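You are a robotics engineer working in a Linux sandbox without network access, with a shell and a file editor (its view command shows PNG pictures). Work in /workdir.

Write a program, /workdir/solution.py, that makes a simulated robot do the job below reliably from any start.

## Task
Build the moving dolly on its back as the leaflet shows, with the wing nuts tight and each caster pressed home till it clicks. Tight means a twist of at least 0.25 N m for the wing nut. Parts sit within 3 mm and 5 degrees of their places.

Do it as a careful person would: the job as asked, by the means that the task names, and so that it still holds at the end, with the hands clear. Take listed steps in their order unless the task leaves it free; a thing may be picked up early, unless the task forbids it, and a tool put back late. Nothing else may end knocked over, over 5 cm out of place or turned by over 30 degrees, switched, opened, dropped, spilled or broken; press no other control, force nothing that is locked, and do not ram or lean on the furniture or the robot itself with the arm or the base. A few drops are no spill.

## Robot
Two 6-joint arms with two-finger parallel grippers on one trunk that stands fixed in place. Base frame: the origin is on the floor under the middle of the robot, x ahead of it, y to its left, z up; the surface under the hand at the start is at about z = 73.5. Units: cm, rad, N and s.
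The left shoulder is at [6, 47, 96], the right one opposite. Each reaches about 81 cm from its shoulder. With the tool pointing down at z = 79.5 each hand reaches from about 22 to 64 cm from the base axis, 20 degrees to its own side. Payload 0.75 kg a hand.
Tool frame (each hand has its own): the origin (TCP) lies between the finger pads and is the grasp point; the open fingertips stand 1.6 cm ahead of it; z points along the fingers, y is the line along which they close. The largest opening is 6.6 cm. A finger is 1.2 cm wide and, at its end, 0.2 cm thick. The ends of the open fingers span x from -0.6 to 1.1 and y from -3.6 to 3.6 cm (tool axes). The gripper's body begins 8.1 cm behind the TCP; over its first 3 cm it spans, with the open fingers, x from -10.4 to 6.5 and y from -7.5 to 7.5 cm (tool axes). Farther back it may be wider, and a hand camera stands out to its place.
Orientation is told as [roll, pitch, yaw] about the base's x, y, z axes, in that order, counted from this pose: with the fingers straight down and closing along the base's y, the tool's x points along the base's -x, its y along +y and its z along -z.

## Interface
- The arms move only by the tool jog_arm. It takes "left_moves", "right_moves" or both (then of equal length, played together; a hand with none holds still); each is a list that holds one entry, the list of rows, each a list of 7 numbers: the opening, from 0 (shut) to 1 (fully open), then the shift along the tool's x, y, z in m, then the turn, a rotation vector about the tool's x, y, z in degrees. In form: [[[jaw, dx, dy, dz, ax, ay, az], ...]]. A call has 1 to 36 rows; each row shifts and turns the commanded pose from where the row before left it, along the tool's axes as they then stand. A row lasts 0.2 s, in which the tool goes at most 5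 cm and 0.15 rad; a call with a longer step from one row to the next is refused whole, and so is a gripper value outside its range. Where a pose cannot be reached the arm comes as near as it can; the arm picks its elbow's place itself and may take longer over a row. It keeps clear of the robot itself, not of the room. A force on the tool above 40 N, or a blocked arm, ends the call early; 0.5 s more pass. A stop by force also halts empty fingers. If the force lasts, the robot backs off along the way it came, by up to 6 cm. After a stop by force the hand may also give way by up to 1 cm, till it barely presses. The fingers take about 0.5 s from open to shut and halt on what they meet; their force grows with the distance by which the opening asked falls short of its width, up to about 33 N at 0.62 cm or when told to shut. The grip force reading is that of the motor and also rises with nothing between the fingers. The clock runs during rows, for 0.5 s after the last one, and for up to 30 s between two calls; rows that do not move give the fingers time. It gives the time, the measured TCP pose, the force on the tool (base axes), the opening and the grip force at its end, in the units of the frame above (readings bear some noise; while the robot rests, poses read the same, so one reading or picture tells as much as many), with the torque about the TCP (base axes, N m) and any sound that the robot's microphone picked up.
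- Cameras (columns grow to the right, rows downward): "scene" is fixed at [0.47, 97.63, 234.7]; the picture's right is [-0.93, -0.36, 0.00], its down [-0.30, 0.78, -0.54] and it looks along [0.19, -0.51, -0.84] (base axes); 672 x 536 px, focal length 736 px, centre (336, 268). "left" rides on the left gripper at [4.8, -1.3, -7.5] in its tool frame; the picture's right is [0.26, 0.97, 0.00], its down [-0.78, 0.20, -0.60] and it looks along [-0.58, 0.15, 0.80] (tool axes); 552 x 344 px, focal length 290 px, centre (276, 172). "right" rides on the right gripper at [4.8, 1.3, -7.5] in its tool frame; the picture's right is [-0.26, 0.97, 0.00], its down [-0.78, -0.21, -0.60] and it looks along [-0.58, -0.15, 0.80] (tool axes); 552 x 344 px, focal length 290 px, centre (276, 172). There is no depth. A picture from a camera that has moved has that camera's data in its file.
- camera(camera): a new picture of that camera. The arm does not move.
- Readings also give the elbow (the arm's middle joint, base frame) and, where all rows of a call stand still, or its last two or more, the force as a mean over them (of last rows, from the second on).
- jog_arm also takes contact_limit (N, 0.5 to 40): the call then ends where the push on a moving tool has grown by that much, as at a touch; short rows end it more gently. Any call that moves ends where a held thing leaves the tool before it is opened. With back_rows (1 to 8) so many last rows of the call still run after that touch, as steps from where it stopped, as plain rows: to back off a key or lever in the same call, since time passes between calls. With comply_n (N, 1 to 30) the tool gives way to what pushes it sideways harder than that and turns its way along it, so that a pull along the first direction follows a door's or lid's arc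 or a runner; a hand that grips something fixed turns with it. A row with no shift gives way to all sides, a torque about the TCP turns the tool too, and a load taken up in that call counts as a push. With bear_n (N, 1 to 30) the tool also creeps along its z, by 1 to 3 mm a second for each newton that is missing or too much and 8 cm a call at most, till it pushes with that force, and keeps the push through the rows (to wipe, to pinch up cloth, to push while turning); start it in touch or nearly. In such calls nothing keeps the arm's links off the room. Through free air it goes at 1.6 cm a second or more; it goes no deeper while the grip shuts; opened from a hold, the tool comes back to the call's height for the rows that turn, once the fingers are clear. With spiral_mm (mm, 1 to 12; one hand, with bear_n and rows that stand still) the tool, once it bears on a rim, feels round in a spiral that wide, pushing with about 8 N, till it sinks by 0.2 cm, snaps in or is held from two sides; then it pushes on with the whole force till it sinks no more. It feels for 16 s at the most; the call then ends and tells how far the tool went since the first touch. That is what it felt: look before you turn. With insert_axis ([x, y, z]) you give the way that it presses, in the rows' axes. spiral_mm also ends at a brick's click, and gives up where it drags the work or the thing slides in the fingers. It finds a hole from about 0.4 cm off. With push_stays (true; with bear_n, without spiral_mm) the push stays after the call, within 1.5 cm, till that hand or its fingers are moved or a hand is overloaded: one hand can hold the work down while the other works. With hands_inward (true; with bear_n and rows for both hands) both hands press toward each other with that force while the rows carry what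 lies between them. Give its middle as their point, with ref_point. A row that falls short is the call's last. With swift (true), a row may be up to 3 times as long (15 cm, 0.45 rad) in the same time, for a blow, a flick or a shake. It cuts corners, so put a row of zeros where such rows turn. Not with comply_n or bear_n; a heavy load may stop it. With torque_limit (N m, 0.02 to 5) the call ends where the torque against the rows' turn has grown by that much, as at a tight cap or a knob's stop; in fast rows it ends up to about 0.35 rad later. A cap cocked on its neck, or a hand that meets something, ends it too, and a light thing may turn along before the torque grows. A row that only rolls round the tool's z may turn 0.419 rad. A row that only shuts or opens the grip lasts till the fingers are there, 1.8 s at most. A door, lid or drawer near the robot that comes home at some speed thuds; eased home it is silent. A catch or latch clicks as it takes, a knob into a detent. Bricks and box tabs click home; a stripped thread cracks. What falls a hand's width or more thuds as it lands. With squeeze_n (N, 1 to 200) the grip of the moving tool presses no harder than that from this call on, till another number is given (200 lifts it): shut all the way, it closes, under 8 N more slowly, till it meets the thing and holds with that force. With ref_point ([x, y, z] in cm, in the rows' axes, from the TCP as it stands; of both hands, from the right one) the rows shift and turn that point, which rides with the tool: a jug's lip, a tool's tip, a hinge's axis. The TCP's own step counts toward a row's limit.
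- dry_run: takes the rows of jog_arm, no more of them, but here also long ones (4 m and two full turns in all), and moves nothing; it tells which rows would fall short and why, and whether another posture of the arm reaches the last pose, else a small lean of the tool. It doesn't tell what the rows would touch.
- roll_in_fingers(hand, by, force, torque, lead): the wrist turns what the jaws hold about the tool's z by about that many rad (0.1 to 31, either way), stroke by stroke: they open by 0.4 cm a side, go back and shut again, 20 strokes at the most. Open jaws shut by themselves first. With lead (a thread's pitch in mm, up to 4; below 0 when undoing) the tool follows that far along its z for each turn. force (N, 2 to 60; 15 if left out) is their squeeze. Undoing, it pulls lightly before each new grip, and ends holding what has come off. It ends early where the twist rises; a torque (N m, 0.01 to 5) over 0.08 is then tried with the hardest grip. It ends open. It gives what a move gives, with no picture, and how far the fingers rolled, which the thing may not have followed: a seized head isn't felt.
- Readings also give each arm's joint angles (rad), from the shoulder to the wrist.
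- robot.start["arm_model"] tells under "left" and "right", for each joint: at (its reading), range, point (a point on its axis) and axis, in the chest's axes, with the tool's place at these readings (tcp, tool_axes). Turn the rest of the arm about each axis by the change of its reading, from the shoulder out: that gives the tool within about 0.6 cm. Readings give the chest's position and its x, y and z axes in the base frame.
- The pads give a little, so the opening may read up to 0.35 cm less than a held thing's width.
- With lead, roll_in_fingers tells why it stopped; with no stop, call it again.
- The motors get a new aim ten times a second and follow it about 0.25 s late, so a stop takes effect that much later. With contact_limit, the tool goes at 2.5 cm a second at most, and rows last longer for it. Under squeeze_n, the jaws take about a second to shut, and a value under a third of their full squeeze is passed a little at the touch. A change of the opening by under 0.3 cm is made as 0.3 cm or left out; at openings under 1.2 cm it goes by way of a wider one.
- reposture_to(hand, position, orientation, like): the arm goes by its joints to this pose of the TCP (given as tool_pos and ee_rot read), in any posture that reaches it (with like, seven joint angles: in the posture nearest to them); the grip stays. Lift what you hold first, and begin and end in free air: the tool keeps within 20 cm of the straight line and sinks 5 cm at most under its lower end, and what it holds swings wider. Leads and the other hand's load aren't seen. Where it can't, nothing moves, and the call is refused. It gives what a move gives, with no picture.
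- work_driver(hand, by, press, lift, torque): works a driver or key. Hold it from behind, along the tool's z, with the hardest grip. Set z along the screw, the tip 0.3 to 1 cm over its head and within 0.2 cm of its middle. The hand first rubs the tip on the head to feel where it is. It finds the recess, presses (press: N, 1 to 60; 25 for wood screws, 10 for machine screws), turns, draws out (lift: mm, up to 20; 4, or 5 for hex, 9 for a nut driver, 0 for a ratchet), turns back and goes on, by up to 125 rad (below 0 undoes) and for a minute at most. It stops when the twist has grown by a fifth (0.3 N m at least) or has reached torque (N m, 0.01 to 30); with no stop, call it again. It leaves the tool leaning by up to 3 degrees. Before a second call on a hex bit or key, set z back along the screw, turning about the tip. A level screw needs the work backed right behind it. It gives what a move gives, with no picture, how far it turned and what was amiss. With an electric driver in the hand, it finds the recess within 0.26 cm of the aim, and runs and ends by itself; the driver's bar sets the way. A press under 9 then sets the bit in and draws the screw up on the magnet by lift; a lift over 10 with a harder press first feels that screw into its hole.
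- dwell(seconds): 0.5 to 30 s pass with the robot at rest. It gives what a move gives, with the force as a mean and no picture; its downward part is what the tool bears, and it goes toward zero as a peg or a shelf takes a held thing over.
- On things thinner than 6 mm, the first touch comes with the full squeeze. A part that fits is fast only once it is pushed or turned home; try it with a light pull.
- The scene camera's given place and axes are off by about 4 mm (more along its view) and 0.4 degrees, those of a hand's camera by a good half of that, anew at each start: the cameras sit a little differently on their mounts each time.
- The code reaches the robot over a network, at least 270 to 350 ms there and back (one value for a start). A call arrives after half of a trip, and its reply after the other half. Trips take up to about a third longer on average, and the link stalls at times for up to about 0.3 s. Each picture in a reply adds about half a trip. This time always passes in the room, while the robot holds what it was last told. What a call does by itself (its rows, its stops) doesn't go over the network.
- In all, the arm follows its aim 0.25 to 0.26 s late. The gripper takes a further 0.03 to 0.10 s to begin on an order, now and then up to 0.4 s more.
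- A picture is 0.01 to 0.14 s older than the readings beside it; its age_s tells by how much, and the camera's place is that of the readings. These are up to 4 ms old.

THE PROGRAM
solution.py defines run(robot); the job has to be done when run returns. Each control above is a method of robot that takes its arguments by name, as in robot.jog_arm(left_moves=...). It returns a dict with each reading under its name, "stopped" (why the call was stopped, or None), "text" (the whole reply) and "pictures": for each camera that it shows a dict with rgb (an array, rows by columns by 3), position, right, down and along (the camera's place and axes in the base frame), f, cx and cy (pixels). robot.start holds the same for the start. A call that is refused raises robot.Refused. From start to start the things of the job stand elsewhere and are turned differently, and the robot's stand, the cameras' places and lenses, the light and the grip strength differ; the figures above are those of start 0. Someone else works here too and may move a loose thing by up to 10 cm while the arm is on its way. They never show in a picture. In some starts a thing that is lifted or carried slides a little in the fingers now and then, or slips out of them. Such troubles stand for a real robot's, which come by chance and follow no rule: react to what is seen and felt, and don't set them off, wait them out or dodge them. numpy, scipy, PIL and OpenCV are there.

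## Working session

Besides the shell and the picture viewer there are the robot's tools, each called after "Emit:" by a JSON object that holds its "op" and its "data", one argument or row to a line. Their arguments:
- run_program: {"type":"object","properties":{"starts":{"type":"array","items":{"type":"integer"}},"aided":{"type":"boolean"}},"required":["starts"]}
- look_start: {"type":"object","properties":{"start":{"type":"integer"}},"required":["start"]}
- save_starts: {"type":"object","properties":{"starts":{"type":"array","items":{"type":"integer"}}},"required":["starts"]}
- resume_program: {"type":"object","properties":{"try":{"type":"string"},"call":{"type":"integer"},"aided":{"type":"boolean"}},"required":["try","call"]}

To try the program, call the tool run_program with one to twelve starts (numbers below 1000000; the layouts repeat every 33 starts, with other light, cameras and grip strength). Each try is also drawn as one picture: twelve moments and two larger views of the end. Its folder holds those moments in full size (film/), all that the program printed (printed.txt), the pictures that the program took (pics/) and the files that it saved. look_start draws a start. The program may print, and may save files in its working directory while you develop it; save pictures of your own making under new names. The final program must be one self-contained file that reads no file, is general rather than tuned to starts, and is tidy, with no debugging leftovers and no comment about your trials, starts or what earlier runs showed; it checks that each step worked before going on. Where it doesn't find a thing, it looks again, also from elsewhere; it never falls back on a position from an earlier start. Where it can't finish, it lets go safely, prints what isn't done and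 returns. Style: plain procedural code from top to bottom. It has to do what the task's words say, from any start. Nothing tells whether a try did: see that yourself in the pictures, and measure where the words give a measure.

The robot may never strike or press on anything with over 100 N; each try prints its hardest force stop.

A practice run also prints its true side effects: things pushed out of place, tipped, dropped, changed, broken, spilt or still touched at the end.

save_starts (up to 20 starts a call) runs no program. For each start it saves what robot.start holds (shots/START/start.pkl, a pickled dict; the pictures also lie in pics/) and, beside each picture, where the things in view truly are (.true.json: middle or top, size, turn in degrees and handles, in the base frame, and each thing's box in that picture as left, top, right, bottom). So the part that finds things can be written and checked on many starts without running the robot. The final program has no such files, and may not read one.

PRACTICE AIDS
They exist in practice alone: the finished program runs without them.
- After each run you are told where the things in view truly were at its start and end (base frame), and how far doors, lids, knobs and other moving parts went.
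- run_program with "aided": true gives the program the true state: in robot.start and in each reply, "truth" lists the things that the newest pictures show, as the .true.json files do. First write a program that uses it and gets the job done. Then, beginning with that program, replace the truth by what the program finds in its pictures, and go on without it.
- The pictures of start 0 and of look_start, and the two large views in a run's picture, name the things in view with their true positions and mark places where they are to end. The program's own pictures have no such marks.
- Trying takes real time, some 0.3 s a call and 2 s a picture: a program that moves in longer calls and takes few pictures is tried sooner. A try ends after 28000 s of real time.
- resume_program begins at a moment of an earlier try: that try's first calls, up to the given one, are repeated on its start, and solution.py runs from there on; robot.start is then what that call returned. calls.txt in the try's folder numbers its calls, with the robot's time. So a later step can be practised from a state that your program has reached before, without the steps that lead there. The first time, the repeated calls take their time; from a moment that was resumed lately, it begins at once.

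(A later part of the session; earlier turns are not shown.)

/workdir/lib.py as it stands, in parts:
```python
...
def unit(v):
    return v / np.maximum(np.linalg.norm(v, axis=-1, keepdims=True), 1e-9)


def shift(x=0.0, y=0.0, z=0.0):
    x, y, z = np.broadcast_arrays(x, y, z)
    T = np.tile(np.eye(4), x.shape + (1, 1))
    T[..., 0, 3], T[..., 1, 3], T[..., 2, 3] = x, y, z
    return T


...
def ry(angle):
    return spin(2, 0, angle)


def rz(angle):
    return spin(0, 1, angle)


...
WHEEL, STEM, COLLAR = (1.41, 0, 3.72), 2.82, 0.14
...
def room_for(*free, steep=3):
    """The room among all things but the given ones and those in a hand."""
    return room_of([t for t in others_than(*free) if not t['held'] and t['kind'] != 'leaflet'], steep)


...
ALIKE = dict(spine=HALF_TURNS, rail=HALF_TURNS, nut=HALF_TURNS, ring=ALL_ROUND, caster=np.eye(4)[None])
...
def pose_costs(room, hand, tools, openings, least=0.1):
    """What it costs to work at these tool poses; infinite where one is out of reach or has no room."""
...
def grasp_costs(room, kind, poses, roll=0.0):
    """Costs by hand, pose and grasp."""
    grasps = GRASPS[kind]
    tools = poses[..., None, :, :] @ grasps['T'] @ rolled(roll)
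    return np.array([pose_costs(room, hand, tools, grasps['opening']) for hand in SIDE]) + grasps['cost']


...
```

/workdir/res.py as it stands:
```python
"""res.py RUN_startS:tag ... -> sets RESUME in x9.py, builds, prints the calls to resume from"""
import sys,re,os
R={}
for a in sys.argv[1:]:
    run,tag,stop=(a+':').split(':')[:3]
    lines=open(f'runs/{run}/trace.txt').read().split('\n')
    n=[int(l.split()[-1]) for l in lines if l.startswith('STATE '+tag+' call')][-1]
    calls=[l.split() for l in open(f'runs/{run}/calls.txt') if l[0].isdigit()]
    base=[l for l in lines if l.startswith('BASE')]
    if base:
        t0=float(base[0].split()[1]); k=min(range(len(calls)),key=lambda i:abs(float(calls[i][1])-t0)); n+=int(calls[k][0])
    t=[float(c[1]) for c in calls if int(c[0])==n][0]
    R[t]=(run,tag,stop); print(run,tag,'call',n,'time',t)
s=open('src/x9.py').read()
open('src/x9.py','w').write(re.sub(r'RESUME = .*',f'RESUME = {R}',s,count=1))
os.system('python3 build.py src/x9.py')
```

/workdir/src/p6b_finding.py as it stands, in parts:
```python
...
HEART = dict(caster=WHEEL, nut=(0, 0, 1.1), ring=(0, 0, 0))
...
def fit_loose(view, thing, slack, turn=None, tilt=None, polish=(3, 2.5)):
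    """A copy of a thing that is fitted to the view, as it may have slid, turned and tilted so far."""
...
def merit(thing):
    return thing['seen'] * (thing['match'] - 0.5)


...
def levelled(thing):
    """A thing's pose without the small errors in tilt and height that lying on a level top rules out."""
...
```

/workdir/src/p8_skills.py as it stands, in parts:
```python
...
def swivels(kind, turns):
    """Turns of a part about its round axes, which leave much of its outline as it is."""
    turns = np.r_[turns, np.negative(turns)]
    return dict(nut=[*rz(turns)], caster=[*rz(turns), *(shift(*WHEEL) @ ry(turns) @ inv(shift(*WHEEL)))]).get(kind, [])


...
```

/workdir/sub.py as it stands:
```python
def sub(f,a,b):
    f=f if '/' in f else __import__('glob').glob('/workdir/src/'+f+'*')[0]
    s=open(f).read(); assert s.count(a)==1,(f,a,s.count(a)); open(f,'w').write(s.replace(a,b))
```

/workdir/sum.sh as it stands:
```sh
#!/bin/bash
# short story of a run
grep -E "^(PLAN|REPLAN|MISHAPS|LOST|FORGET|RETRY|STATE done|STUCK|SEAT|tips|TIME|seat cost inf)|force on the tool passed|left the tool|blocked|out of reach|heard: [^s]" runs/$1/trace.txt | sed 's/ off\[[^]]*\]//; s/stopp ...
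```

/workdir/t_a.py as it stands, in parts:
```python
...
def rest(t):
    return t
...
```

```bash
cd /workdir && python3 - <<'E'
from sub import sub
sub('p8','''def swivels(kind, turns):
    """Turns of a part about its round axes, which leave much of its outline as it is."""
    turns = np.r_[turns, np.negative(turns)]
    return dict(nut=[*rz(turns)], caster=[*rz(turns), *(shift(*WHEEL) @ ry(turns) @ inv(shift(*WHEEL)))]).get(kind, [])


def refit(thing, view, slack):
    """Fits a loose thing anew, from near where it was."""
    trial = fit_loose(view, thing, slack)
    if trial['match'] < 0.72:
        trial = max([trial] + [fit_loose(view, dict(thing, T=thing['T'] @ T), slack) for T in swivels(thing['kind'], (0.3, 0.6, 1.0))], key=merit)
''','''def refit(thing, view, slack):
    """Takes over a new fit of a loose thing where that is good."""
    trial = fit_anew(view, thing, slack)
''')
sub('p6b','''def swung(view, caster):''','''def swivels(kind, turns):
    """Turns of a part about its round axes, which leave much of its outline as it is."""
    turns = np.r_[turns, np.negative(turns)]
    return dict(nut=[*rz(turns)], caster=[*rz(turns), *(shift(*WHEEL) @ ry(turns) @ inv(shift(*WHEEL)))]).get(kind, [])


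def fit_anew(view, thing, slack):
    """Fits a thing from near where it was. It may have swivelled, and the arm's errors make it seem nearer or farther."""
    trials = [fit_loose(view, thing, slack)]
    if trials[0]['match'] < 0.72:
        ray = unit(thing['T'][:3, 3] - view['T'][:3, 3])
        poses = [thing['T'] @ T for T in swivels(thing['kind'], (0.3, 0.6, 1.0))]
        poses += [shift(*ray * far) @ thing['T'] for far in (0.35, -0.35, 0.7) if thing['kind'] in HEART]
        trials += [fit_loose(view, dict(thing, T=T), slack) for T in poses]
    return max(trials, key=lambda t: merit(t) + 0.03 * t['seen'] * (t is trials[0]))


def swung(view, caster):''')
sub('p6b','''abs(T[2, 3] - rest[2, 3] - top) < 0.5:''','''-0.8 < T[2, 3] - rest[2, 3] - top < 0.5:''')
sub('p6b','''            trial = fit_loose(view, thing, 0.6)
''','''            trial = (fit_anew if share > 0.9 else fit_loose)(view, thing, 0.6)
''')
sub('p7',"grasp_costs(room, kind, t['T'] @ ALIKE[kind], roll)","grasp_costs(room, kind, levelled(t) @ ALIKE[kind], roll)")
sub('p8',"np.isinf(pose_costs(room_for(thing), hand, thing['T'] @ grasp, opening, -0.1))","np.isinf(pose_costs(room_for(thing), hand, levelled(thing) @ grasp, opening, -0.1))")
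E
python3 res.py; sed -n 1,12p src/p8_skills.py; grep -n "def levelled" -A 10 src/p6b_finding.py
```

```text
# ---------------------------------------------------------------- keeping track of the work

def refit(thing, view, slack):
    """Takes over a new fit of a loose thing where that is good."""
    trial = fit_anew(view, thing, slack)
    trace_view('refit', view, trial)  # DEV
    trace('moved', six_of(inv(thing['T']) @ trial['T']))  # DEV
    if matches(trial):
        thing['T'] = trial['T']
    return matches(trial)
290:def levelled(thing):
291-    """A thing's pose without the small errors in tilt and height that lying on a level top rules out."""
292-    T = thing['T']
293-    for rest in RESTS[thing['kind']]:
294-        for top in (TABLE_Z, TABLE_Z + DECK_TOP, TABLE_Z + STAND_TOP):
295-            if rest[2, :3] @ T[2, :3] > 0.997 and -0.8 < T[2, 3] - rest[2, 3] - top < 0.5:
296-                return frame(rz(yaw_of(T @ inv(rest)))[:3, :3] @ rest[:3, :3], [T[0, 3], T[1, 3], top + rest[2, 3]])
297-    return T
298-
299-
300-def take_in(view):
```

Emit:
{"op": "run_program", "data": {
  "starts": [64,99,102,111,114,116,118,123,50,67,68,70],
  "aided": false
}}

```text
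start 64: the program ran to its end; ended at 2009 s after 922 calls; force stops 0; side effects: none; picture: runs/034_start64/film.png
truly, at the start (base frame, cm): dolly deck middle [44.9, 5.3, 76.1], turned -94.0 degrees; dolly spine middle [27.0, 3.1, 74.3], turned -93.0 degrees; dolly rail middle [38.3, 30.2, 75.7], turned -91.0 degrees; dolly rail middle [54.0, 46.6, 75.7], turned 30.0 degrees; bumper ring middle [24.2, -31.5, 74.2], turned -91.0 degrees; bumper ring middle [33.8, -28.6, 74.2], turned -69.0 degrees; bumper ring middle [65.5, -28.0, 74.2], turned -35.0 degrees; bumper ring middle [71.0, -37.9, 74.2], turned -84.0 degrees; wing nut middle [34.8, -20.1, 74.7], turned 102.0 degrees; stem caster middle [27.5, -42.9, 75.2], turned -130.0 degrees; stem caster middle [35.3, -43.8, 75.2], turned 65.0 degrees; wing nut middle [56.7, -47.8, 74.7], turned -5.0 degrees; stem caster middle [46.2, -37.0, 78.6], turned 90.0 degrees; wing nut middle [57.5, -26.0, 74.7], turned -17.0 degrees; stem caster middle [45.6, -24.2, 75.1], turned 177.0 degrees; caster stand middle [42.5, -38.0, 75.2], turned -90.0 degrees
truly, at the end (base frame, cm): dolly deck middle [44.8, 5.4, 76.1], turned -94.0 degrees; dolly spine middle [44.8, 5.4, 76.1], turned -94.0 degrees; dolly rail middle [46.1, 21.9, 77.5], turned 86.0 degrees; dolly rail middle [43.7, -11.2, 77.5], turned 86.0 degrees; bumper ring middle [33.4, -10.4, 78.8], turned -112.0 degrees; bumper ring middle [53.9, -12.0, 78.8], turned 162.0 degrees; bumper ring middle [56.5, 21.2, 78.8], turned -22.0 degrees; bumper ring middle [35.7, 22.6, 78.8], turned 51.0 degrees; wing nut middle [50.2, 21.6, 79.3], turned 21.0 degrees; stem caster middle [35.0, 23.1, 81.4], turned 145.0 degrees; wing nut middle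 [41.8, 22.2, 79.3], turned 51.0 degrees; stem caster middle [32.5, -10.9, 81.4], turned -152.0 degrees; wing nut middle [47.9, -11.5, 79.3], turned 90.0 degrees; stem caster middle [53.6, -12.8, 81.4], turned -108.0 degrees; wing nut middle [39.5, -10.9, 79.3], turned 94.0 degrees; stem caster middle [55.7, 21.9, 81.4], turned 131.0 degrees
The dolly is built.

start 99: the program ran to its end; ended at 1800 s after 859 calls; force stops 0; side effects: none; picture: runs/034_start99/film.png
truly, at the start (base frame, cm): dolly deck middle [41.8, -0.2, 76.1], turned -87.0 degrees; dolly spine middle [22.9, 0.3, 74.3], turned -89.0 degrees; dolly rail middle [39.1, 25.0, 75.7], turned -90.0 degrees; dolly rail middle [45.4, 42.1, 75.7], turned -168.0 degrees; bumper ring middle [24.1, -34.7, 74.2], turned -90.0 degrees; bumper ring middle [35.7, -51.7, 74.2], turned 115.0 degrees; bumper ring middle [48.4, -54.8, 74.2], turned 92.0 degrees; bumper ring middle [62.6, -37.2, 74.2], turned -143.0 degrees; wing nut middle [30.9, -29.2, 74.7], turned 99.0 degrees; stem caster middle [40.3, -34.2, 75.1], turned 1.0 degrees; wing nut middle [22.5, -44.3, 74.7], turned -167.0 degrees; stem caster middle [38.8, -42.0, 78.6], turned 90.0 degrees; wing nut middle [44.0, -24.7, 74.7], turned 53.0 degrees; stem caster middle [32.8, -55.9, 75.4], turned 57.0 degrees; wing nut middle [50.5, -24.4, 74.7], turned -166.0 degrees; stem caster middle [44.4, -29.8, 75.2], turned 138.0 degrees
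truly, at the end (base frame, cm): dolly deck middle [41.7, -0.1, 76.1], turned -87.0 degrees; dolly spine middle [41.7, -0.1, 76.1], turned 92.0 degrees; dolly rail middle [42.4, -16.8, 77.5], turned 92.0 degrees; dolly rail middle [41.0, 16.4, 77.5], turned 92.0 degrees; bumper ring middle [30.7, 16.2, 78.8], turned -180.0 degrees; bumper ring middle [51.3, 16.8, 78.8], turned -105.0 degrees; bumper ring middle [52.7, -16.3, 78.8], turned -10.0 degrees; bumper ring middle [32.1, -17.2, 78.8], turned 15.0 degrees; wing nut middle [38.3, -16.9, 79.3], turned 127.0 degrees; stem caster middle [29.9, 15.6, 81.4], turned -146.0 degrees; wing nut middle [45.2, 16.6, 79.3], turned -173.0 degrees; stem caster middle [52.0, -17.1, 81.4], turned -133.0 degrees; wing nut middle [36.8, 16.3, 79.3], turned -8.0 degrees; stem caster middle [31.2, -17.7, 81.4], turned -148.0 degrees; wing nut middle [46.7, -16.5, 79.3], turned -93.0 degrees; stem caster middle [52.2, 17.1, 81.4], turned 17.0 degrees
The dolly is built.

start 102: the program ran to its end; ended at 1738 s after 851 calls; force stops 0; side effects: none; picture: runs/034_start102/film.png
truly, at the start (base frame, cm): dolly deck middle [47.0, 3.0, 76.1], turned -90.0 degrees; dolly spine middle [28.0, 5.5, 74.3], turned -85.0 degrees; dolly rail middle [47.1, 30.4, 75.7], turned 98.0 degrees; dolly rail middle [53.8, 50.1, 75.7], turned -132.0 degrees; bumper ring middle [60.9, -49.6, 74.2], turned -67.0 degrees; bumper ring middle [43.0, -28.9, 74.2], turned -96.0 degrees; bumper ring middle [51.8, -29.2, 74.2], turned -90.0 degrees; bumper ring middle [63.2, -24.6, 74.2], turned -29.0 degrees; wing nut middle [28.8, -22.1, 74.7], turned 13.0 degrees; stem caster middle [29.9, -47.4, 75.1], turned 169.0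 degrees; wing nut middle [36.2, -26.4, 74.7], turned -129.0 degrees; stem caster middle [41.2, -44.4, 75.2], turned -129.0 degrees; wing nut middle [54.2, -47.9, 74.7], turned -93.0 degrees; stem caster middle [52.6, -20.5, 75.1], turned 27.0 degrees; wing nut middle [72.3, -33.9, 74.7], turned 62.0 degrees; stem caster middle [58.6, -37.0, 78.6], turned 90.0 degrees
truly, at the end (base frame, cm): dolly deck middle [47.0, 3.1, 76.1], turned -90.0 degrees; dolly spine middle [47.0, 3.1, 76.1], turned 91.0 degrees; dolly rail middle [46.9, 19.7, 77.5], turned 90.0 degrees; dolly rail middle [47.2, -13.5, 77.5], turned 91.0 degrees; bumper ring middle [57.3, 19.8, 78.8], turned 79.0 degrees; bumper ring middle [36.8, -13.6, 78.8], turned -100.0 degrees; bumper ring middle [57.4, -13.4, 78.8], turned 9.0 degrees; bumper ring middle [36.6, 19.6, 78.8], turned -133.0 degrees; wing nut middle [51.1, 19.7, 79.3], turned 23.0 degrees; stem caster middle [36.0, -14.1, 81.4], turned -149.0 degrees; wing nut middle [42.9, -13.5, 79.3], turned -95.0 degrees; stem caster middle [37.5, 19.1, 81.4], turned -28.0 degrees; wing nut middle [51.3, -13.5, 79.3], turned 85.0 degrees; stem caster middle [56.5, 20.5, 81.4], turned 136.0 degrees; wing nut middle [42.7, 19.7, 79.3], turned -177.0 degrees; stem caster middle [56.6, -13.0, 81.4], turned 152.0 degrees
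The dolly is built.

start 111: the program ran to its end; ended at 1954 s after 939 calls; force stops 0; side effects: none; picture: runs/034_start111/film.png
truly, at the start (base frame, cm): dolly deck middle [47.5, 4.6, 76.1], turned -85.0 degrees; dolly spine middle [29.7, 5.8, 74.3], turned -92.0 degrees; dolly rail middle [45.4, 34.5, 75.7], turned -84.0 degrees; dolly rail middle [46.4, 44.4, 75.7], turned 84.0 degrees; bumper ring middle [32.9, -30.0, 74.2], turned -95.0 degrees; bumper ring middle [41.5, -30.5, 74.2], turned -94.0 degrees; bumper ring middle [56.6, -29.2, 74.2], turned 180.0 degrees; bumper ring middle [73.2, -36.8, 74.2], turned 93.0 degrees; wing nut middle [26.3, -18.8, 74.7], turned -98.0 degrees; stem caster middle [53.6, -46.8, 75.1], turned 80.0 degrees; wing nut middle [66.0, -29.1, 74.7], turned 41.0 degrees; stem caster middle [35.7, -48.2, 75.1], turned -87.0 degrees; wing nut middle [55.7, -20.5, 74.7], turned -37.0 degrees; stem caster middle [42.1, -21.2, 75.1], turned -5.0 degrees; wing nut middle [73.7, -29.1, 74.7], turned 58.0 degrees; stem caster middle [50.4, -28.5, 75.1], turned -83.0 degrees
truly, at the end (base frame, cm): dolly deck middle [47.5, 4.7, 76.1], turned -85.0 degrees; dolly spine middle [47.5, 4.7, 76.1], turned 95.0 degrees; dolly rail middle [49.0, -11.8, 77.5], turned 94.0 degrees; dolly rail middle [46.2, 21.2, 77.5], turned 95.0 degrees; bumper ring middle [56.6, 22.1, 78.8], turned 23.0 degrees; bumper ring middle [38.7, -12.5, 78.8], turned -133.0 degrees; bumper ring middle [59.3, -11.0, 78.8], turned -103.0 degrees; bumper ring middle [35.8, 20.4, 78.8], turned -165.0 degrees; wing nut middle [44.7, -12.1, 79.3], turned -79.0 degrees; stem caster middle [55.5, 22.6, 81.4], turned 154.0 degrees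; wing nut middle [50.3, 21.6, 79.3], turned -145.0 degrees; stem caster middle [36.5, 19.5, 81.4], turned -54.0 degrees; wing nut middle [53.1, -11.4, 79.3], turned 90.0 degrees; stem caster middle [58.2, -11.1, 81.4], turned -175.0 degrees; wing nut middle [41.9, 20.9, 79.3], turned -125.0 degrees; stem caster middle [39.5, -12.0, 81.4], turned 37.0 degrees
The dolly is built.

start 114: the program ran to its end; ended at 2055 s after 925 calls; force stops 0; side effects: none; picture: runs/034_start114/film.png
truly, at the start (base frame, cm): dolly deck middle [44.1, -6.0, 76.1], turned -86.0 degrees; dolly spine middle [23.9, -5.8, 74.3], turned -83.0 degrees; dolly rail middle [45.7, 22.6, 75.7], turned 72.0 degrees; dolly rail middle [44.3, 40.1, 75.7], turned 77.0 degrees; bumper ring middle [39.3, -39.9, 74.2], turned 19.0 degrees; bumper ring middle [70.7, -42.1, 74.2], turned 118.0 degrees; bumper ring middle [47.0, -31.3, 74.2], turned -42.0 degrees; bumper ring middle [56.2, -38.8, 74.2], turned -6.0 degrees; wing nut middle [61.6, -55.1, 74.7], turned 80.0 degrees; stem caster middle [33.9, -51.7, 77.6], turned 76.0 degrees; wing nut middle [40.1, -29.5, 74.7], turned -87.0 degrees; stem caster middle [24.1, -55.2, 75.1], turned 17.0 degrees; wing nut middle [25.9, -35.2, 74.7], turned 119.0 degrees; stem caster middle [36.9, -59.2, 75.1], turned 77.0 degrees; wing nut middle [63.2, -37.1, 74.7], turned 177.0 degrees; stem caster middle [32.4, -30.8, 75.1], turned -100.0 degrees
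truly, at the end (base frame, cm): dolly deck middle [44.0, -6.1, 76.1], turned -87.0 degrees; dolly spine middle [44.0, -6.2, 76.1], turned -87.0 degrees; dolly rail middle [44.9, -22.7, 77.5], turned -87.0 degrees; dolly rail middle [43.0, 10.5, 77.5], turned 94.0 degrees; bumper ring middle [53.3, 11.1, 78.8], turned 153.0 degrees; bumper ring middle [32.7, 9.7, 78.8], turned 167.0 degrees; bumper ring middle [34.6, -23.1, 78.8], turned -78.0 degrees; bumper ring middle [55.1, -22.2, 78.8], turned 123.0 degrees; wing nut middle [38.8, 10.2, 79.3], turned 178.0 degrees; stem caster middle [54.4, -22.8, 81.4], turned -146.0 degrees; wing nut middle [49.2, -22.4, 79.3], turned -134.0 degrees; stem caster middle [35.4, -22.5, 81.4], turned 36.0 degrees; wing nut middle [47.2, 10.7, 79.3], turned 8.0 degrees; stem caster middle [52.3, 11.3, 81.4], turned 168.0 degrees; wing nut middle [40.8, -22.9, 79.3], turned -93.0 degrees; stem caster middle [32.1, 9.1, 81.4], turned -133.0 degrees
The dolly is built.

start 116: the program ran to its end; ended at 1889 s after 918 calls; force stops 0; side effects: none; picture: runs/034_start116/film.png
truly, at the start (base frame, cm): dolly deck middle [36.1, -0.3, 76.1], turned -91.0 degrees; dolly spine middle [18.4, 1.7, 74.3], turned -90.0 degrees; dolly rail middle [39.2, 26.4, 75.7], turned 96.0 degrees; dolly rail middle [31.2, 37.9, 75.7], turned -76.0 degrees; bumper ring middle [21.0, -33.4, 74.2], turned -73.0 degrees; bumper ring middle [29.2, -33.8, 74.2], turned -101.0 degrees; bumper ring middle [44.9, -33.8, 74.2], turned -89.0 degrees; bumper ring middle [67.1, -36.1, 74.2], turned -48.0 degrees; wing nut middle [25.0, -26.2, 74.7], turned 4.0 degrees; stem caster middle [26.4, -42.0, 78.6], turned 90.0 degrees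; wing nut middle [32.6, -25.1, 74.7], turned -78.0 degrees; stem caster middle [34.8, -51.5, 75.1], turned -17.0 degrees; wing nut middle [48.9, -25.2, 74.7], turned -74.0 degrees; stem caster middle [23.9, -53.2, 75.1], turned 180.0 degrees; wing nut middle [55.3, -30.5, 74.7], turned 55.0 degrees; stem caster middle [46.0, -55.2, 75.1], turned 175.0 degrees
truly, at the end (base frame, cm): dolly deck middle [39.6, 0.7, 76.1], turned -93.0 degrees; dolly spine middle [39.7, 0.6, 76.1], turned -93.0 degrees; dolly rail middle [38.9, -15.8, 77.5], turned -93.0 degrees; dolly rail middle [40.5, 17.2, 77.5], turned 87.0 degrees; bumper ring middle [30.2, 17.8, 78.8], turned 130.0 degrees; bumper ring middle [28.6, -15.2, 78.8], turned -101.0 degrees; bumper ring middle [49.2, -16.3, 78.8], turned 6.0 degrees; bumper ring middle [50.8, 16.7, 78.8], turned -130.0 degrees; wing nut middle [36.3, 17.5, 79.3], turned 10.0 degrees; stem caster middle [48.4, -17.0, 81.4], turned -138.0 degrees; wing nut middle [44.7, 17.1, 79.3], turned -174.0 degrees; stem caster middle [27.8, -16.0, 81.4], turned -137.0 degrees; wing nut middle [43.0, -16.1, 79.3], turned -84.0 degrees; stem caster middle [29.3, 17.3, 81.4], turned -152.0 degrees; wing nut middle [34.6, -15.7, 79.3], turned -71.0 degrees; stem caster middle [51.7, 16.4, 81.4], turned -16.0 degrees
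The dolly is built.

start 118: the program ran to its end; ended at 2070 s after 927 calls; force stops 0; side effects: none; picture: runs/034_start118/film.png
truly, at the start (base frame, cm): dolly deck middle [48.6, 10.6, 76.1], turned -94.0 degrees; dolly spine middle [27.3, 6.0, 74.3], turned -92.0 degrees; dolly rail middle [48.8, 35.9, 75.7], turned -87.0 degrees; dolly rail middle [47.1, 53.6, 75.7], turned 25.0 degrees; bumper ring middle [34.6, -24.2, 74.2], turned -90.0 degrees; bumper ring middle [42.9, -24.5, 74.2], turned -85.0 degrees; bumper ring middle [44.4, -16.1, 74.2], turned 76.0 degrees; bumper ring middle [54.2, -15.2, 74.2], turned 116.0 degrees; wing nut middle [34.8, -17.1, 74.7], turned -164.0 degrees; stem caster middle [36.4, -32.0, 78.6], turned 90.0 degrees; wing nut middle [42.9, -41.0, 74.7], turned 164.0 degrees; stem caster middle [51.9, -23.4, 75.1], turned -107.0 degrees; wing nut middle [32.6, -40.6, 74.7], turned 8.0 degrees; stem caster middle [69.2, -24.8, 75.1], turned -138.0 degrees; wing nut middle [61.2, -16.8, 74.7], turned 86.0 degrees; stem caster middle [73.3, -34.6, 75.1], turned 8.0 degrees
truly, at the end (base frame, cm): dolly deck middle [46.5, 9.4, 76.1], turned -100.0 degrees; dolly spine middle [46.5, 9.3, 76.1], turned 80.0 degrees; dolly rail middle [43.7, -7.0, 77.5], turned 80.0 degrees; dolly rail middle [49.4, 25.6, 77.5], turned 80.0 degrees; bumper ring middle [59.5, 23.8, 78.8], turned 18.0 degrees; bumper ring middle [33.5, -5.2, 78.8], turned -125.0 degrees; bumper ring middle [53.8, -8.8, 78.8], turned -56.0 degrees; bumper ring middle [39.1, 27.4, 78.8], turned -145.0 degrees; wing nut middle [47.8, -7.7, 79.3], turned -89.0 degrees; stem caster middle [53.7, -9.7, 81.4], turned -99.0 degrees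; wing nut middle [39.6, -6.3, 79.3], turned -75.0 degrees; stem caster middle [32.7, -5.8, 81.4], turned -144.0 degrees; wing nut middle [53.4, 25.0, 79.3], turned -9.0 degrees; stem caster middle [58.8, 24.5, 81.4], turned 140.0 degrees; wing nut middle [45.2, 26.4, 79.3], turned -175.0 degrees; stem caster middle [38.5, 28.0, 81.4], turned 141.0 degrees
The dolly is built.

start 123: the program ran to its end; ended at 2046 s after 966 calls; force stops 1, the hardest at 40 N; side effects: none; picture: runs/034_start123/film.png
truly, at the start (base frame, cm): dolly deck middle [37.9, -0.8, 76.1], turned -84.0 degrees; dolly spine middle [19.0, 0.2, 74.3], turned -91.0 degrees; dolly rail middle [32.1, 26.4, 75.7], turned 90.0 degrees; dolly rail middle [37.6, 39.9, 75.7], turned -63.0 degrees; bumper ring middle [27.5, -33.8, 74.2], turned -85.0 degrees; bumper ring middle [64.3, -37.7, 74.2], turned 151.0 degrees; bumper ring middle [35.6, -33.4, 74.2], turned -84.0 degrees; bumper ring middle [50.4, -34.2, 74.2], turned -90.0 degrees; stem caster middle [47.8, -52.2, 75.1], turned -170.0 degrees; wing nut middle [38.4, -24.7, 74.7], turned 10.0 degrees; stem caster middle [26.7, -52.9, 75.1], turned 72.0 degrees; wing nut middle [54.4, -27.1, 74.7], turned 8.0 degrees; stem caster middle [42.6, -37.4, 75.2], turned -121.0 degrees; wing nut middle [46.0, -24.6, 74.7], turned -89.0 degrees; stem caster middle [69.7, -27.5, 75.1], turned 79.0 degrees; caster stand middle [37.5, -43.0, 75.2], turned -90.0 degrees
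truly, at the end (base frame, cm): dolly deck middle [40.1, 0.5, 76.1], turned -86.0 degrees; dolly spine middle [40.1, 0.5, 76.1], turned -86.0 degrees; dolly rail middle [41.4, -16.1, 77.5], turned -85.0 degrees; dolly rail middle [38.8, 17.0, 77.5], turned 94.0 degrees; bumper ring middle [28.5, 16.4, 78.8], turned 49.0 degrees; bumper ring middle [49.1, 17.6, 78.8], turned -78.0 degrees; bumper ring middle [31.1, -16.9, 78.8], turned -76.0 degrees; bumper ring middle [51.7, -15.2, 78.8], turned 95.0 degrees; wing nut middle [34.7, 16.7, 79.3], turned -15.0 degrees; stem caster middle [48.3, 18.3, 81.4], turned 140.0 degrees; wing nut middle [43.0, 17.3, 79.3], turned 166.0 degrees; stem caster middle [30.3, -17.6, 81.4], turned -144.0 degrees; wing nut middle [45.5, -15.8, 79.3], turned 116.0 degrees; stem caster middle [50.6, -15.0, 81.4], turned 170.0 degrees; wing nut middle [37.2, -16.4, 79.4], turned 122.0 degrees; stem caster middle [27.5, 16.2, 81.4], turned -174.0 degrees
Not done: a wing nut is on its stud but did not get tight

start 50: the program ran to its end; ended at 1832 s after 874 calls; force stops 0; side effects: none; picture: runs/034_start50/film.png
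truly, at the start (base frame, cm): dolly deck middle [36.1, -0.3, 76.1], turned -91.0 degrees; dolly spine middle [18.4, 1.6, 74.3], turned -90.0 degrees; dolly rail middle [39.2, 26.4, 75.7], turned 96.0 degrees; dolly rail middle [31.2, 37.9, 75.7], turned -76.0 degrees; bumper ring middle [21.0, -33.4, 74.2], turned -73.0 degrees; bumper ring middle [29.2, -33.8, 74.2], turned -101.0 degrees; bumper ring middle [44.9, -33.8, 74.2], turned -89.0 degrees; bumper ring middle [67.1, -36.2, 74.2], turned -48.0 degrees; wing nut middle [25.0, -26.2, 74.7], turned 4.0 degrees; stem caster middle [26.4, -42.0, 78.6], turned 90.0 degrees; wing nut middle [32.6, -25.1, 74.7], turned -78.0 degrees; stem caster middle [34.8, -51.5, 75.1], turned -17.0 degrees; wing nut middle [48.9, -25.3, 74.7], turned -74.0 degrees; stem caster middle [23.9, -53.2, 75.1], turned 180.0 degrees; wing nut middle [55.3, -30.5, 74.7], turned 55.0 degrees; stem caster middle [46.0, -55.2, 75.1], turned 175.0 degrees
truly, at the end (base frame, cm): dolly deck middle [39.5, 0.7, 76.1], turned -93.0 degrees; dolly spine middle [39.6, 0.7, 76.1], turned -93.0 degrees; dolly rail middle [38.8, -15.9, 77.5], turned -92.0 degrees; dolly rail middle [40.3, 17.3, 77.5], turned 88.0 degrees; bumper ring middle [30.0, 17.8, 78.8], turned 131.0 degrees; bumper ring middle [28.6, -15.4, 78.8], turned -104.0 degrees; bumper ring middle [49.1, -16.3, 78.8], turned 8.0 degrees; bumper ring middle [50.6, 16.8, 78.8], turned 126.0 degrees; wing nut middle [36.1, 17.5, 79.3], turned 40.0 degrees; stem caster middle [48.4, -17.0, 81.4], turned -137.0 degrees; wing nut middle [44.5, 17.1, 79.3], turned -147.0 degrees; stem caster middle [27.8, -16.2, 81.4], turned -137.0 degrees; wing nut middle [43.0, -16.1, 79.3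], turned -85.0 degrees; stem caster middle [30.7, 17.0, 81.4], turned -46.0 degrees; wing nut middle [34.6, -15.7, 79.3], turned -84.0 degrees; stem caster middle [50.1, 17.8, 81.4], turned 119.0 degrees
The dolly is built.

start 67: the program ran to its end; ended at 2084 s after 1010 calls; force stops 1, the hardest at 40 N; side effects: none; picture: runs/034_start67/film.png
truly, at the start (base frame, cm): dolly deck middle [41.1, 2.8, 76.1], turned -91.0 degrees; dolly spine middle [22.8, 4.4, 74.3], turned -91.0 degrees; dolly rail middle [38.1, 32.4, 75.7], turned -110.0 degrees; dolly rail middle [35.2, 51.4, 75.7], turned -122.0 degrees; bumper ring middle [24.2, -23.3, 74.2], turned -112.0 degrees; bumper ring middle [35.9, -29.9, 74.2], turned -78.0 degrees; bumper ring middle [45.1, -29.0, 74.2], turned -79.0 degrees; bumper ring middle [66.5, -23.1, 74.2], turned -119.0 degrees; wing nut middle [34.4, -19.4, 74.7], turned 180.0 degrees; stem caster middle [29.2, -49.5, 75.1], turned -101.0 degrees; wing nut middle [54.3, -26.4, 74.7], turned 17.0 degrees; stem caster middle [29.8, -42.8, 75.2], turned 119.0 degrees; wing nut middle [40.3, -21.8, 74.7], turned -90.0 degrees; stem caster middle [53.3, -50.2, 75.1], turned -48.0 degrees; wing nut middle [46.7, -21.1, 74.7], turned -135.0 degrees; stem caster middle [68.9, -34.8, 75.1], turned -97.0 degrees
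truly, at the end (base frame, cm): dolly deck middle [41.1, 2.8, 76.1], turned -91.0 degrees; dolly spine middle [41.1, 2.8, 76.1], turned 89.0 degrees; dolly rail middle [40.8, -13.7, 77.5], turned -92.0 degrees; dolly rail middle [41.5, 19.3, 77.5], turned -91.0 degrees; bumper ring middle [51.8, 19.1, 78.8], turned 104.0 degrees; bumper ring middle [30.4, -13.5, 78.8], turned -95.0 degrees; bumper ring middle [51.2, -14.0, 78.8], turned 46.0 degrees; bumper ring middle [31.2, 19.4, 78.8], turned -16.0 degrees; wing nut middle [37.3, 19.5, 79.3], turned 39.0 degrees; stem caster middle [51.1, 19.8, 81.4], turned 134.0 degrees; wing nut middle [44.9, -13.9, 79.3], turned 97.0 degrees; stem caster middle [30.7, 20.4, 81.4], turned 119.0 degrees; wing nut middle [36.5, -13.7, 79.3], turned -51.0 degrees; stem caster middle [50.2, -14.5, 81.4], turned -151.0 degrees; wing nut middle [45.7, 19.3, 79.3], turned -13.0 degrees; stem caster middle [29.7, -14.0, 81.4], turned -150.0 degrees
The dolly is built.

start 68: the program ran to its end; ended at 1906 s after 889 calls; force stops 0; side effects: none; picture: runs/034_start68/film.png
truly, at the start (base frame, cm): dolly deck middle [43.2, -0.1, 76.1], turned -90.0 degrees; dolly spine middle [21.7, -9.6, 74.3], turned -90.0 degrees; dolly rail middle [36.6, 23.7, 75.7], turned -88.0 degrees; dolly rail middle [49.2, 42.4, 75.7], turned -109.0 degrees; bumper ring middle [24.3, -34.5, 74.2], turned -107.0 degrees; bumper ring middle [38.1, -33.4, 74.2], turned -97.0 degrees; bumper ring middle [51.2, -34.3, 74.2], turned 86.0 degrees; bumper ring middle [65.3, -26.0, 74.2], turned 87.0 degrees; wing nut middle [32.0, -23.5, 74.7], turned 37.0 degrees; stem caster middle [24.6, -50.1, 75.1], turned -13.0 degrees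; wing nut middle [39.5, -24.0, 74.7], turned -96.0 degrees; stem caster middle [52.6, -50.5, 75.2], turned -169.0 degrees; wing nut middle [46.0, -24.5, 74.7], turned -89.0 degrees; stem caster middle [67.9, -35.7, 75.1], turned -158.0 degrees; wing nut middle [57.4, -27.1, 74.7], turned 41.0 degrees; stem caster middle [40.5, -53.2, 75.1], turned 94.0 degrees
truly, at the end (base frame, cm): dolly deck middle [43.3, -0.1, 76.1], turned -90.0 degrees; dolly spine middle [43.2, 0.0, 76.1], turned -90.0 degrees; dolly rail middle [43.3, 16.5, 77.5], turned 89.0 degrees; dolly rail middle [43.2, -16.7, 77.5], turned 90.0 degrees; bumper ring middle [53.7, 16.3, 78.8], turned -44.0 degrees; bumper ring middle [32.8, -16.7, 78.8], turned -111.0 degrees; bumper ring middle [53.5, -16.9, 78.8], turned -158.0 degrees; bumper ring middle [33.0, 16.5, 78.8], turned 164.0 degrees; wing nut middle [47.5, 16.5, 79.3], turned -14.0 degrees; stem caster middle [52.6, -17.3, 81.4], turned -151.0 degrees; wing nut middle [39.0, -16.6, 79.3], turned -110.0 degrees; stem caster middle [33.9, 16.1, 81.4], turned -31.0 degrees; wing nut middle [47.4, -16.7, 79.3], turned -119.0 degrees; stem caster middle [32.4, -17.5, 81.4], turned -120.0 degrees; wing nut middle [39.1, 16.6, 79.3], turned 6.0 degrees; stem caster middle [52.9, 17.1, 81.4], turned 134.0 degrees
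The dolly is built.

start 70: the program ran to its end; ended at 1865 s after 875 calls; force stops 0; side effects: none; picture: runs/034_start70/film.png
truly, at the start (base frame, cm): dolly deck middle [41.6, 9.7, 76.1], turned -91.0 degrees; dolly spine middle [23.3, 9.2, 74.3], turned -92.0 degrees; dolly rail middle [41.8, 36.9, 75.7], turned -87.0 degrees; dolly rail middle [47.4, 45.5, 75.7], turned -95.0 degrees; bumper ring middle [28.7, -24.4, 74.2], turned -109.0 degrees; bumper ring middle [37.4, -43.5, 74.2], turned -81.0 degrees; bumper ring middle [45.1, -20.2, 74.2], turned -13.0 degrees; bumper ring middle [54.1, -19.9, 74.2], turned 105.0 degrees; wing nut middle [25.1, -15.3, 74.7], turned -94.0 degrees; stem caster middle [25.7, -34.6, 75.1], turned -9.0 degrees; wing nut middle [33.4, -15.1, 74.7], turned 18.0 degrees; stem caster middle [36.8, -27.4, 75.1], turned -122.0 degrees; wing nut middle [64.7, -29.0, 74.7], turned -147.0 degrees; stem caster middle [61.4, -40.4, 75.1], turned 0.0 degrees; wing nut middle [48.3, -42.3, 74.7], turned 38.0 degrees; stem caster middle [53.6, -32.0, 78.6], turned 90.0 degrees
truly, at the end (base frame, cm): dolly deck middle [41.6, 9.7, 76.1], turned -91.0 degrees; dolly spine middle [41.5, 9.8, 76.1], turned -91.0 degrees; dolly rail middle [41.8, 26.3, 77.5], turned -92.0 degrees; dolly rail middle [41.3, -6.8, 77.5], turned -91.0 degrees; bumper ring middle [31.5, 26.7, 78.8], turned -78.0 degrees; bumper ring middle [52.2, 26.0, 78.8], turned -39.0 degrees; bumper ring middle [51.7, -6.9, 78.8], turned -113.0 degrees; bumper ring middle [31.1, -6.6, 78.8], turned -154.0 degrees; wing nut middle [37.7, 26.4, 79.3], turned -172.0 degrees; stem caster middle [51.3, 26.5, 81.4], turned 150.0 degrees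; wing nut middle [45.4, -6.9, 79.3], turned 121.0 degrees; stem caster middle [32.2, 25.9, 81.4], turned -46.0 degrees; wing nut middle [46.1, 26.3, 79.3], turned -164.0 degrees; stem caster middle [30.1, -6.8, 81.4], turned -166.0 degrees; wing nut middle [37.0, -6.8, 79.3], turned 110.0 degrees; stem caster middle [50.7, -7.2, 81.4], turned -166.0 degrees
The dolly is built.
```

```bash
cd /workdir; ./sum.sh 034_start123 | cut -c1-140 | sed -n 1,40p; grep -n -E "^(stroke|nut |started|STATE nut|CAUGHT)" runs/034_start123/trace.txt | cut -c1-110 | sed -n 1,75p
```

```text
STUCK spine [18.66 0.37 74.32]
tips right 2.7996111878717755 11.999999999999966
tips left 1.243044680573921 24.000000000000007
MISHAPS 1
PLAN spine [23.42 -0.09 74.45] left cost 6.0 width 3.0 roll 0.13 lean 0 own 0
RETRY
done1 call 167
PLAN rail [31.64 26.96 73.44] left cost 7.5 width 4.6 lean 0 own 0 (array([31.6 , -0.08, 75.3 ]), np.float64(0.0))
PLAN rail [31.81 -0.25 75.52] right cost 1.6 width 4.6 lean 0 own 0
done2 call 208
PLAN rail [37.23 40.18 73.39] left cost 1.7 width 4.6 lean 0 own 0
done3 call 235
PLAN nut [ 54.19 -27. 73.5 ] right cost 0.4 width 1.6 lean 0 own 0
 r562 [54.21 -26.94 75.66] w2.05/0 F[0 1 0] Mz-0.01 [0.4 0.4] the force on the tool passed its limit at 40 N 
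RETRY
MISHAPS 1
PLAN nut [31.75 -3.65 75.25] right cost 0.5 width 1.6 lean 0 own 0
done4 call 360
PLAN nut [ 45.84 -24.71 73.52] right cost 0.7 width 1.6 lean 0 own 0
done5 call 433
PLAN nut [ 38.11 -24.62 73.49] right cost 6.1 width 1.6 lean 10 own 0 (array([29.5 , -2. , 75.31]), np.float64(0.0))
PLAN nut [29.54 -2.08 75.25] left cost 0.4 width 1.6 lean 0 own 0
done6 call 557
PLAN nut [ 19.43 -28.72 73.51] right cost 10.8 width 4.2 lean 32 own 0 (array([29.5 , -2. , 75.14]), np.float64(0.0))
PLAN nut [29.45 -1.97 75.16] left cost 0.8 width 1.6 lean 0 own 0
FORGET ring [ 35.39 -33.29 74.2 ]
done7 call 656
PLAN ring [ 50.43 -33.85 74.18] right cost 0.6 width 5.6 lean 0 own 0
done8 call 685
PLAN ring [ 35.49 -33.08 74.19] right cost 0.9 width 5.6 lean 10 own 0
done9 call 710
PLAN ring [ 64.44 -37.59 74.31] right cost 6.6 width 5.6 lean 10 own 0 (array([31.33, -0. , 76.09]), np.float64(0.0))
PLAN ring [31.24 -0.03 76.06] left cost 0.5 width 5.6 lean 0 own 0
done10 call 757
PLAN ring [ 27.31 -33.47 74.19] right cost 6.1 width 5.6 lean 32 own 0
done11 call 787
PLAN caster [ 44.35 -37.28 75.59] right cost 7.9 width 5.0 lean 56 own 99
done12 call 820
PLAN caster [ 24.57 -53.39 75.51] right cost 8.4 width 5.0 roll -0.13 lean 43 own 94
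RETRY
620:started [0.719, -0.727, 0.553, -0.036, -0.004, 2.533] 4.6
703:started [0.052, -0.147, 0.594, -0.021, -0.063, 2.541] 4.5
708:STATE nut4 in call 297
713:nut [-0.029, 0.069, 0.054, -0.007, 0.001, 0.384] height 0.57
716:stroke 0 height 0.53 False
726:stroke 1 height 0.46 False
734:stroke 2 height 0.40 False
740:nut [0.036, 0.08, 0.001, 0.004, 0.003, -0.074] height 0.45
743:stroke 3 height 0.34 False
748:stroke 4 height 0.28 False
756:stroke 5 height 0.21 False
762:nut [0.03, 0.083, 0.044, -0.003, 0.005, -0.089] height 0.24
765:stroke 6 height 0.15 False
770:stroke 7 height 0.09 False
775:stroke 8 height 0.03 False
781:nut [0.026, 0.079, 0.044, 0.001, 0.003, -0.369] height 0.07
789:stroke 9 height 0.02 True
850:started [0.042, -0.103, 0.373, -0.032, -0.014, 2.56] 0.6
855:STATE nut5 in call 384
860:nut [0.054, 0.067, 0.023, -0.005, 0.007, 0.009] height 0.55
866:stroke 0 height 0.52 False
871:stroke 1 height 0.46 False
876:stroke 2 height 0.40 False
882:nut [0.053, 0.046, 0.021, -0.001, 0.001, -0.42] height 0.41
885:stroke 3 height 0.34 False
890:stroke 4 height 0.28 False
895:stroke 5 height 0.22 False
901:nut [0.071, 0.064, 0.03, -0.001, 0.004, -0.454] height 0.25
904:stroke 6 height 0.16 False
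909:stroke 7 height 0.10 False
914:stroke 8 height 0.04 False
920:nut [0.03, 0.019, 0.006, 0.0, 0.005, -0.028] height 0.04
1009:started [0.018, -0.023, 0.367, -0.027, 0.004, 2.552] 2.2
1018:STATE nut6 in call 475
1023:nut [0.01, -0.026, 0.031, 0.001, 0.009, 0.056] height 0.52
1029:stroke 0 height 0.51 False
1034:stroke 1 height 0.45 False
1039:stroke 2 height 0.39 False
1045:nut [0.008, 0.045, 0.054, 0.0, -0.0, -0.106] height 0.34
1051:stroke 3 height 0.33 False
1056:stroke 4 height 0.27 False
1064:stroke 5 height 0.20 False
1070:nut [0.024, 0.012, 0.027, 0.001, 0.004, -0.032] height 0.22
1073:stroke 6 height 0.14 False
1081:stroke 7 height 0.08 False
1091:stroke 8 height 0.02 False
1097:nut [0.031, 0.011, 0.02, -0.001, 0.006, -0.058] height 0.04
1109:stroke 9 height -0.01 False
1122:stroke 10 height -0.00 True
1221:started [-0.11, -0.057, 0.517, 0.093, 0.006, 2.561] 2.1
1226:STATE nut7 in call 600
1231:nut [0.055, -0.033, 0.089, 0.003, -0.003, -0.365] height 0.65
1237:stroke 0 height 0.53 False
1242:stroke 1 height 0.46 False
1247:stroke 2 height 0.40 False
1253:nut [-0.051, 0.004, 0.094, -0.001, -0.002, -0.0] height 0.41
1256:stroke 3 height 0.34 False
1261:stroke 4 height 0.28 False
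1266:stroke 5 height 0.22 False
1272:nut [-0.02, -0.02, 0.069, 0.0, 0.003, 0.014] height 0.29
1275:stroke 6 height 0.15 False
1280:stroke 7 height 0.09 False
1285:stroke 8 height 0.03 False
1291:nut [-0.042, -0.003, 0.046, -0.006, 0.004, -0.072] height 0.05
1297:stroke 9 height 0.01 True
```

```bash
cd /workdir && sed -n 905,945p runs/034_start123/trace.txt | cut -c1-200; echo ...; sed -n 1091,1125p runs/034_start123/trace.txt | cut -c1-200
```

```text
   r935 [37.07 -16.37 81.11] off[0.02 -0.02 -0.00] w2.67/0 F[1 -0 -1] Mz0.03 [0.2 0.2] 
   r936 [37.07 -16.38 81.12] off[0.00 -0.00 -0.00] w5.77/0 F[0 2 -2] Mz0.00 [-0.1 0.1] 
   r939 [37.07 -16.42 81.13] off[0.01 0.01 -0.00] w5.77/0 F[0 -1 1] Mz0.04 [0.7 0.4] 
   r952 [36.96 -16.43 81.13] off[0.00 -0.05 0.00] w2.70/0 F[-0 -1 1] Mz0.02 [0.6 0.0] 
stroke 7 height 0.10 False
   r953 [36.97 -16.39 81.15] off[0.00 -0.00 0.00] w2.67/0 F[-1 -2 0] Mz0.00 [0.5 -0.6] 
   r955 [36.94 -16.36 81.16] off[0.00 0.00 -0.00] w5.77/0 F[-3 -4 -0] Mz-0.05 [0.5 -1.0] 
   r958 [37.03 -16.35 81.17] off[0.04 0.04 -0.00] w5.77/0 F[-1 -1 -1] Mz0.03 [0.3 -0.3] 
   r971 [36.80 -16.24 81.20] off[-0.09 0.03 0.00] w2.70/0 F[-2 -0 3] Mz0.08 [1.0 0.5] 
stroke 8 height 0.04 False
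   r972 [36.98 -16.34 81.19] off[-0.01 0.01 -0.00] w2.67/0 F[-3 -2 1] Mz-0.02 [0.7 -0.7] 
   r974 [37.02 -16.31 81.22] off[-0.00 -0.00 0.00] w5.77/0 F[-3 -3 0] Mz-0.03 [0.5 -0.9] 
view 139 assembly deck 1.00/6 rail 0.94/85 rail 0.00/0 spine 0.74/3
deck moved [0.001, 0.133, 0.054, 0.0, -0.0, -0.002]
view 140 nut nut 0.27/92
nut [0.03, 0.019, 0.006, 0.0, 0.005, -0.028] height 0.04
   r976 [36.95 -16.35 85.76] off[0.00 0.00 0.00] w5.77/0 F[1 -1 -5] Mz-0.07 [-1.0 -1.1] 
travel right 88.7 2.0 3
   r978 [37.10 -13.88 88.61] off[0.04 0.01 -0.04] w6.57/0 F[-6 -6 -0] Mz0.07 [1.0 -1.1] 
view 141 assembly deck 1.00/8 rail 0.91/191 rail 0.00/0 spine 1.00/14
deck moved [-0.014, -0.075, 0.011, 0.001, -0.0, 0.0]
inspect [0.073, 0.084, 0.019, -0.0, 0.001, -0.105] 0.82/96 astray 0.12
inspect [0.077, 0.085, 0.06, 0.009, 0.014, -0.095] 0.81/98 astray 0.15
view 142 inspect nut 0.81/98
STATE done5 call 433
PLAN nut [ 38.11 -24.62  73.49] right cost 6.1 width 1.6 roll 0.00 lean 10 own 0 (array([29.5 , -2.  , 75.31]), np.float64(0.0))
travel right 88.3 0.26 19
   r986 [39.20 -24.45 80.02] off[0.06 0.04 0.05] w6.57/0 F[1 2 3] Mz0.06 [1.0 1.1] 
refit nut [ 38.23 -24.58  73.5 ] by 0.13 share 1.00 match 0.85 seen 64 doubt 0.03 lean 0
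refit ring [ 35.39 -33.29  74.25] by 0.14 share 0.80 match 0.92 seen 48 doubt 0.07 lean 0
refit caster [ 44.3  -37.36  75.57] by 0.09 share 0.66 match 0.88 seen 87 doubt 0.08 lean 99
refit ring [ 50.39 -34.16  74.21] by 0.21 share 0.27 match 1.00 seen 16 doubt 0.16 lean 0
view 143 take_in 
view 144 refit nut 0.85/64
moved [ 0.   -0.   -0.01 -0.   -0.   -0.  ]
   r988 [38.84 -24.29 78.01] off[0.01 0.01 0.01] w3.07/0 F[3 1 3] Mz-0.02 [1.0 1.2] 
view 145 refit nut 0.83/63
moved [ 0.04  0.02 -0.    0.   -0.   -0.01]
   r990 [38.56 -24.55 76.87] off[0.05 0.09 0.18] w3.07/0 F[2 2 2] Mz-0.03 [1.0 1.1] 
nudged [-0.17 -0.08  0.05]
   r992 [38.49 -24.61 75.63] off[-0.00 -0.07 0.09] w3.07/0 F[0 -0 3] Mz0.02 [1.0 0.7] 
...
stroke 8 height 0.02 False
   l1189 [42.55 17.64 81.03] off[0.00 -0.00 0.00] w2.67/0 F[-2 2 -0] Mz0.01 [0.4 -0.4] 
   l1190 [42.57 17.62 81.04] off[0.00 -0.00 0.00] w5.77/0 F[2 -2 -0] Mz-0.03 [0.1 0.8] 
view 163 assembly deck 0.82/30 rail 0.00/0 rail 0.82/152 spine 1.00/25
deck moved [0.015, -0.012, -0.017, -0.0, 0.001, -0.001]
view 164 nut nut 0.66/98
nut [0.031, 0.011, 0.02, -0.001, 0.006, -0.058] height 0.04
   l1194 [42.38 17.60 81.06] off[0.02 0.03 -0.00] w5.77/0 F[-2 1 -1] Mz0.01 [0.3 -0.6] 
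   l1201 [42.10 17.62 81.13] off[-0.29 -0.04 0.00] w2.67/0 F[-1 1 -0] Mz-0.02 [0.4 -0.2] stopped in row 23 (left hand): the torque grew by the amount asked
   l1202 [42.12 17.62 81.14] off[0.01 -0.01 -0.00] w2.70/1 F[0 -0 0] Mz0.14 [0.6 0.6] 
   l1203 [42.10 17.67 81.14] off[0.00 0.01 -0.00] w2.73/2 F[-4 3 3] Mz0.10 [1.1 0.4] 
   l1204 [42.10 17.72 81.15] off[-0.00 -0.00 0.00] w2.76/3 F[-4 2 2] Mz0.14 [1.0 -0.0] 
   l1205 [42.11 17.75 81.15] off[0.01 0.02 -0.00] w2.76/2 F[-0 0 4] Mz0.25 [1.2 1.2] 
   l1206 [42.10 17.79 81.13] off[0.01 0.01 -0.00] w2.76/3 F[-0 1 6] Mz0.27 [1.4 1.4] 
   l1207 [42.10 17.82 81.13] off[0.01 0.04 0.00] w2.79/3 F[-1 2 6] Mz0.28 [1.4 1.3] 
   l1208 [42.12 17.86 81.14] off[0.04 0.07 0.00] w2.79/4 F[-1 2 6] Mz0.33 [1.3 1.3] 
   l1209 [42.11 17.92 81.14] off[0.04 0.11 0.00] w2.82/5 F[-2 1 6] Mz0.31 [1.4 1.3] 
   l1210 [42.12 18.00 81.12] off[0.03 0.21 0.00] w2.82/5 F[-5 4 4] Mz0.29 [1.3 0.3] 
stroke 9 height -0.01 False
   l1212 [42.05 17.75 81.12] off[0.00 0.00 -0.00] w2.67/0 F[-3 2 0] Mz-0.03 [0.5 -0.8] 
   l1213 [42.11 17.68 81.12] off[0.03 -0.02 -0.00] w5.77/0 F[0 -1 1] Mz-0.05 [0.4 0.3] 
   l1214 [42.79 17.59 81.01] off[0.05 -0.04 -0.03] w5.77/0 F[-6 4 0] Mz-0.01 [0.8 -1.1] 
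nudged [ 0.09  0.01 -0.04]
   l1216 [42.81 17.59 81.05] off[-0.05 0.04 0.00] w5.77/0 F[1 -0 -0] Mz-0.02 [0.0 -0.0] 
   l1217 [42.82 17.53 81.07] off[0.00 0.00 -0.00] w5.77/0 F[0 1 -1] Mz0.01 [0.1 -0.2] 
   l1220 [42.77 17.51 81.08] off[-0.13 0.10 0.00] w2.67/0 F[-2 1 -0] Mz-0.04 [0.5 -0.2] stopped in row 8 (left hand): the torque grew by the amount asked
   l1221 [42.81 17.52 81.09] off[0.06 0.05 -0.00] w2.67/1 F[4 -2 -0] Mz0.04 [0.0 0.9] 
   l1222 [42.81 17.51 81.07] off[0.07 0.00 -0.00] w2.73/1 F[3 -2 2] Mz0.10 [0.9 1.2] 
   l1223 [42.82 17.51 81.06] off[0.07 -0.06 -0.00] w2.73/3 F[3 -2 3] Mz0.25 [1.0 1.2] 
   l1224 [42.82 17.51 81.06] off[0.05 -0.04 -0.00] w2.76/2 F[-1 -1 2] Mz0.43 [0.9 0.8] 
   l1225 [42.82 17.51 81.06] off[0.05 -0.03 -0.00] w2.76/3 F[-4 1 -1] Mz0.50 [0.3 -1.0] 
stroke 10 height -0.00 True
   l1226 [42.75 17.53 81.07] off[0.03 0.01 -0.00] w2.67/0 F[1 -1 -1] Mz-0.06 [0.1 0.0] 
   l1228 [42.71 17.51 81.08] off[0.01 0.01 -0.00] w5.77/0 F[-2 2 -1] Mz0.01 [0.2 -0.8] 
   l1229 [42.80 17.60 85.27] off[0.06 0.02 -0.29] w5.77/0 F[-0 -0 -3] Mz0.04 [-0.6 -1.0] 
```

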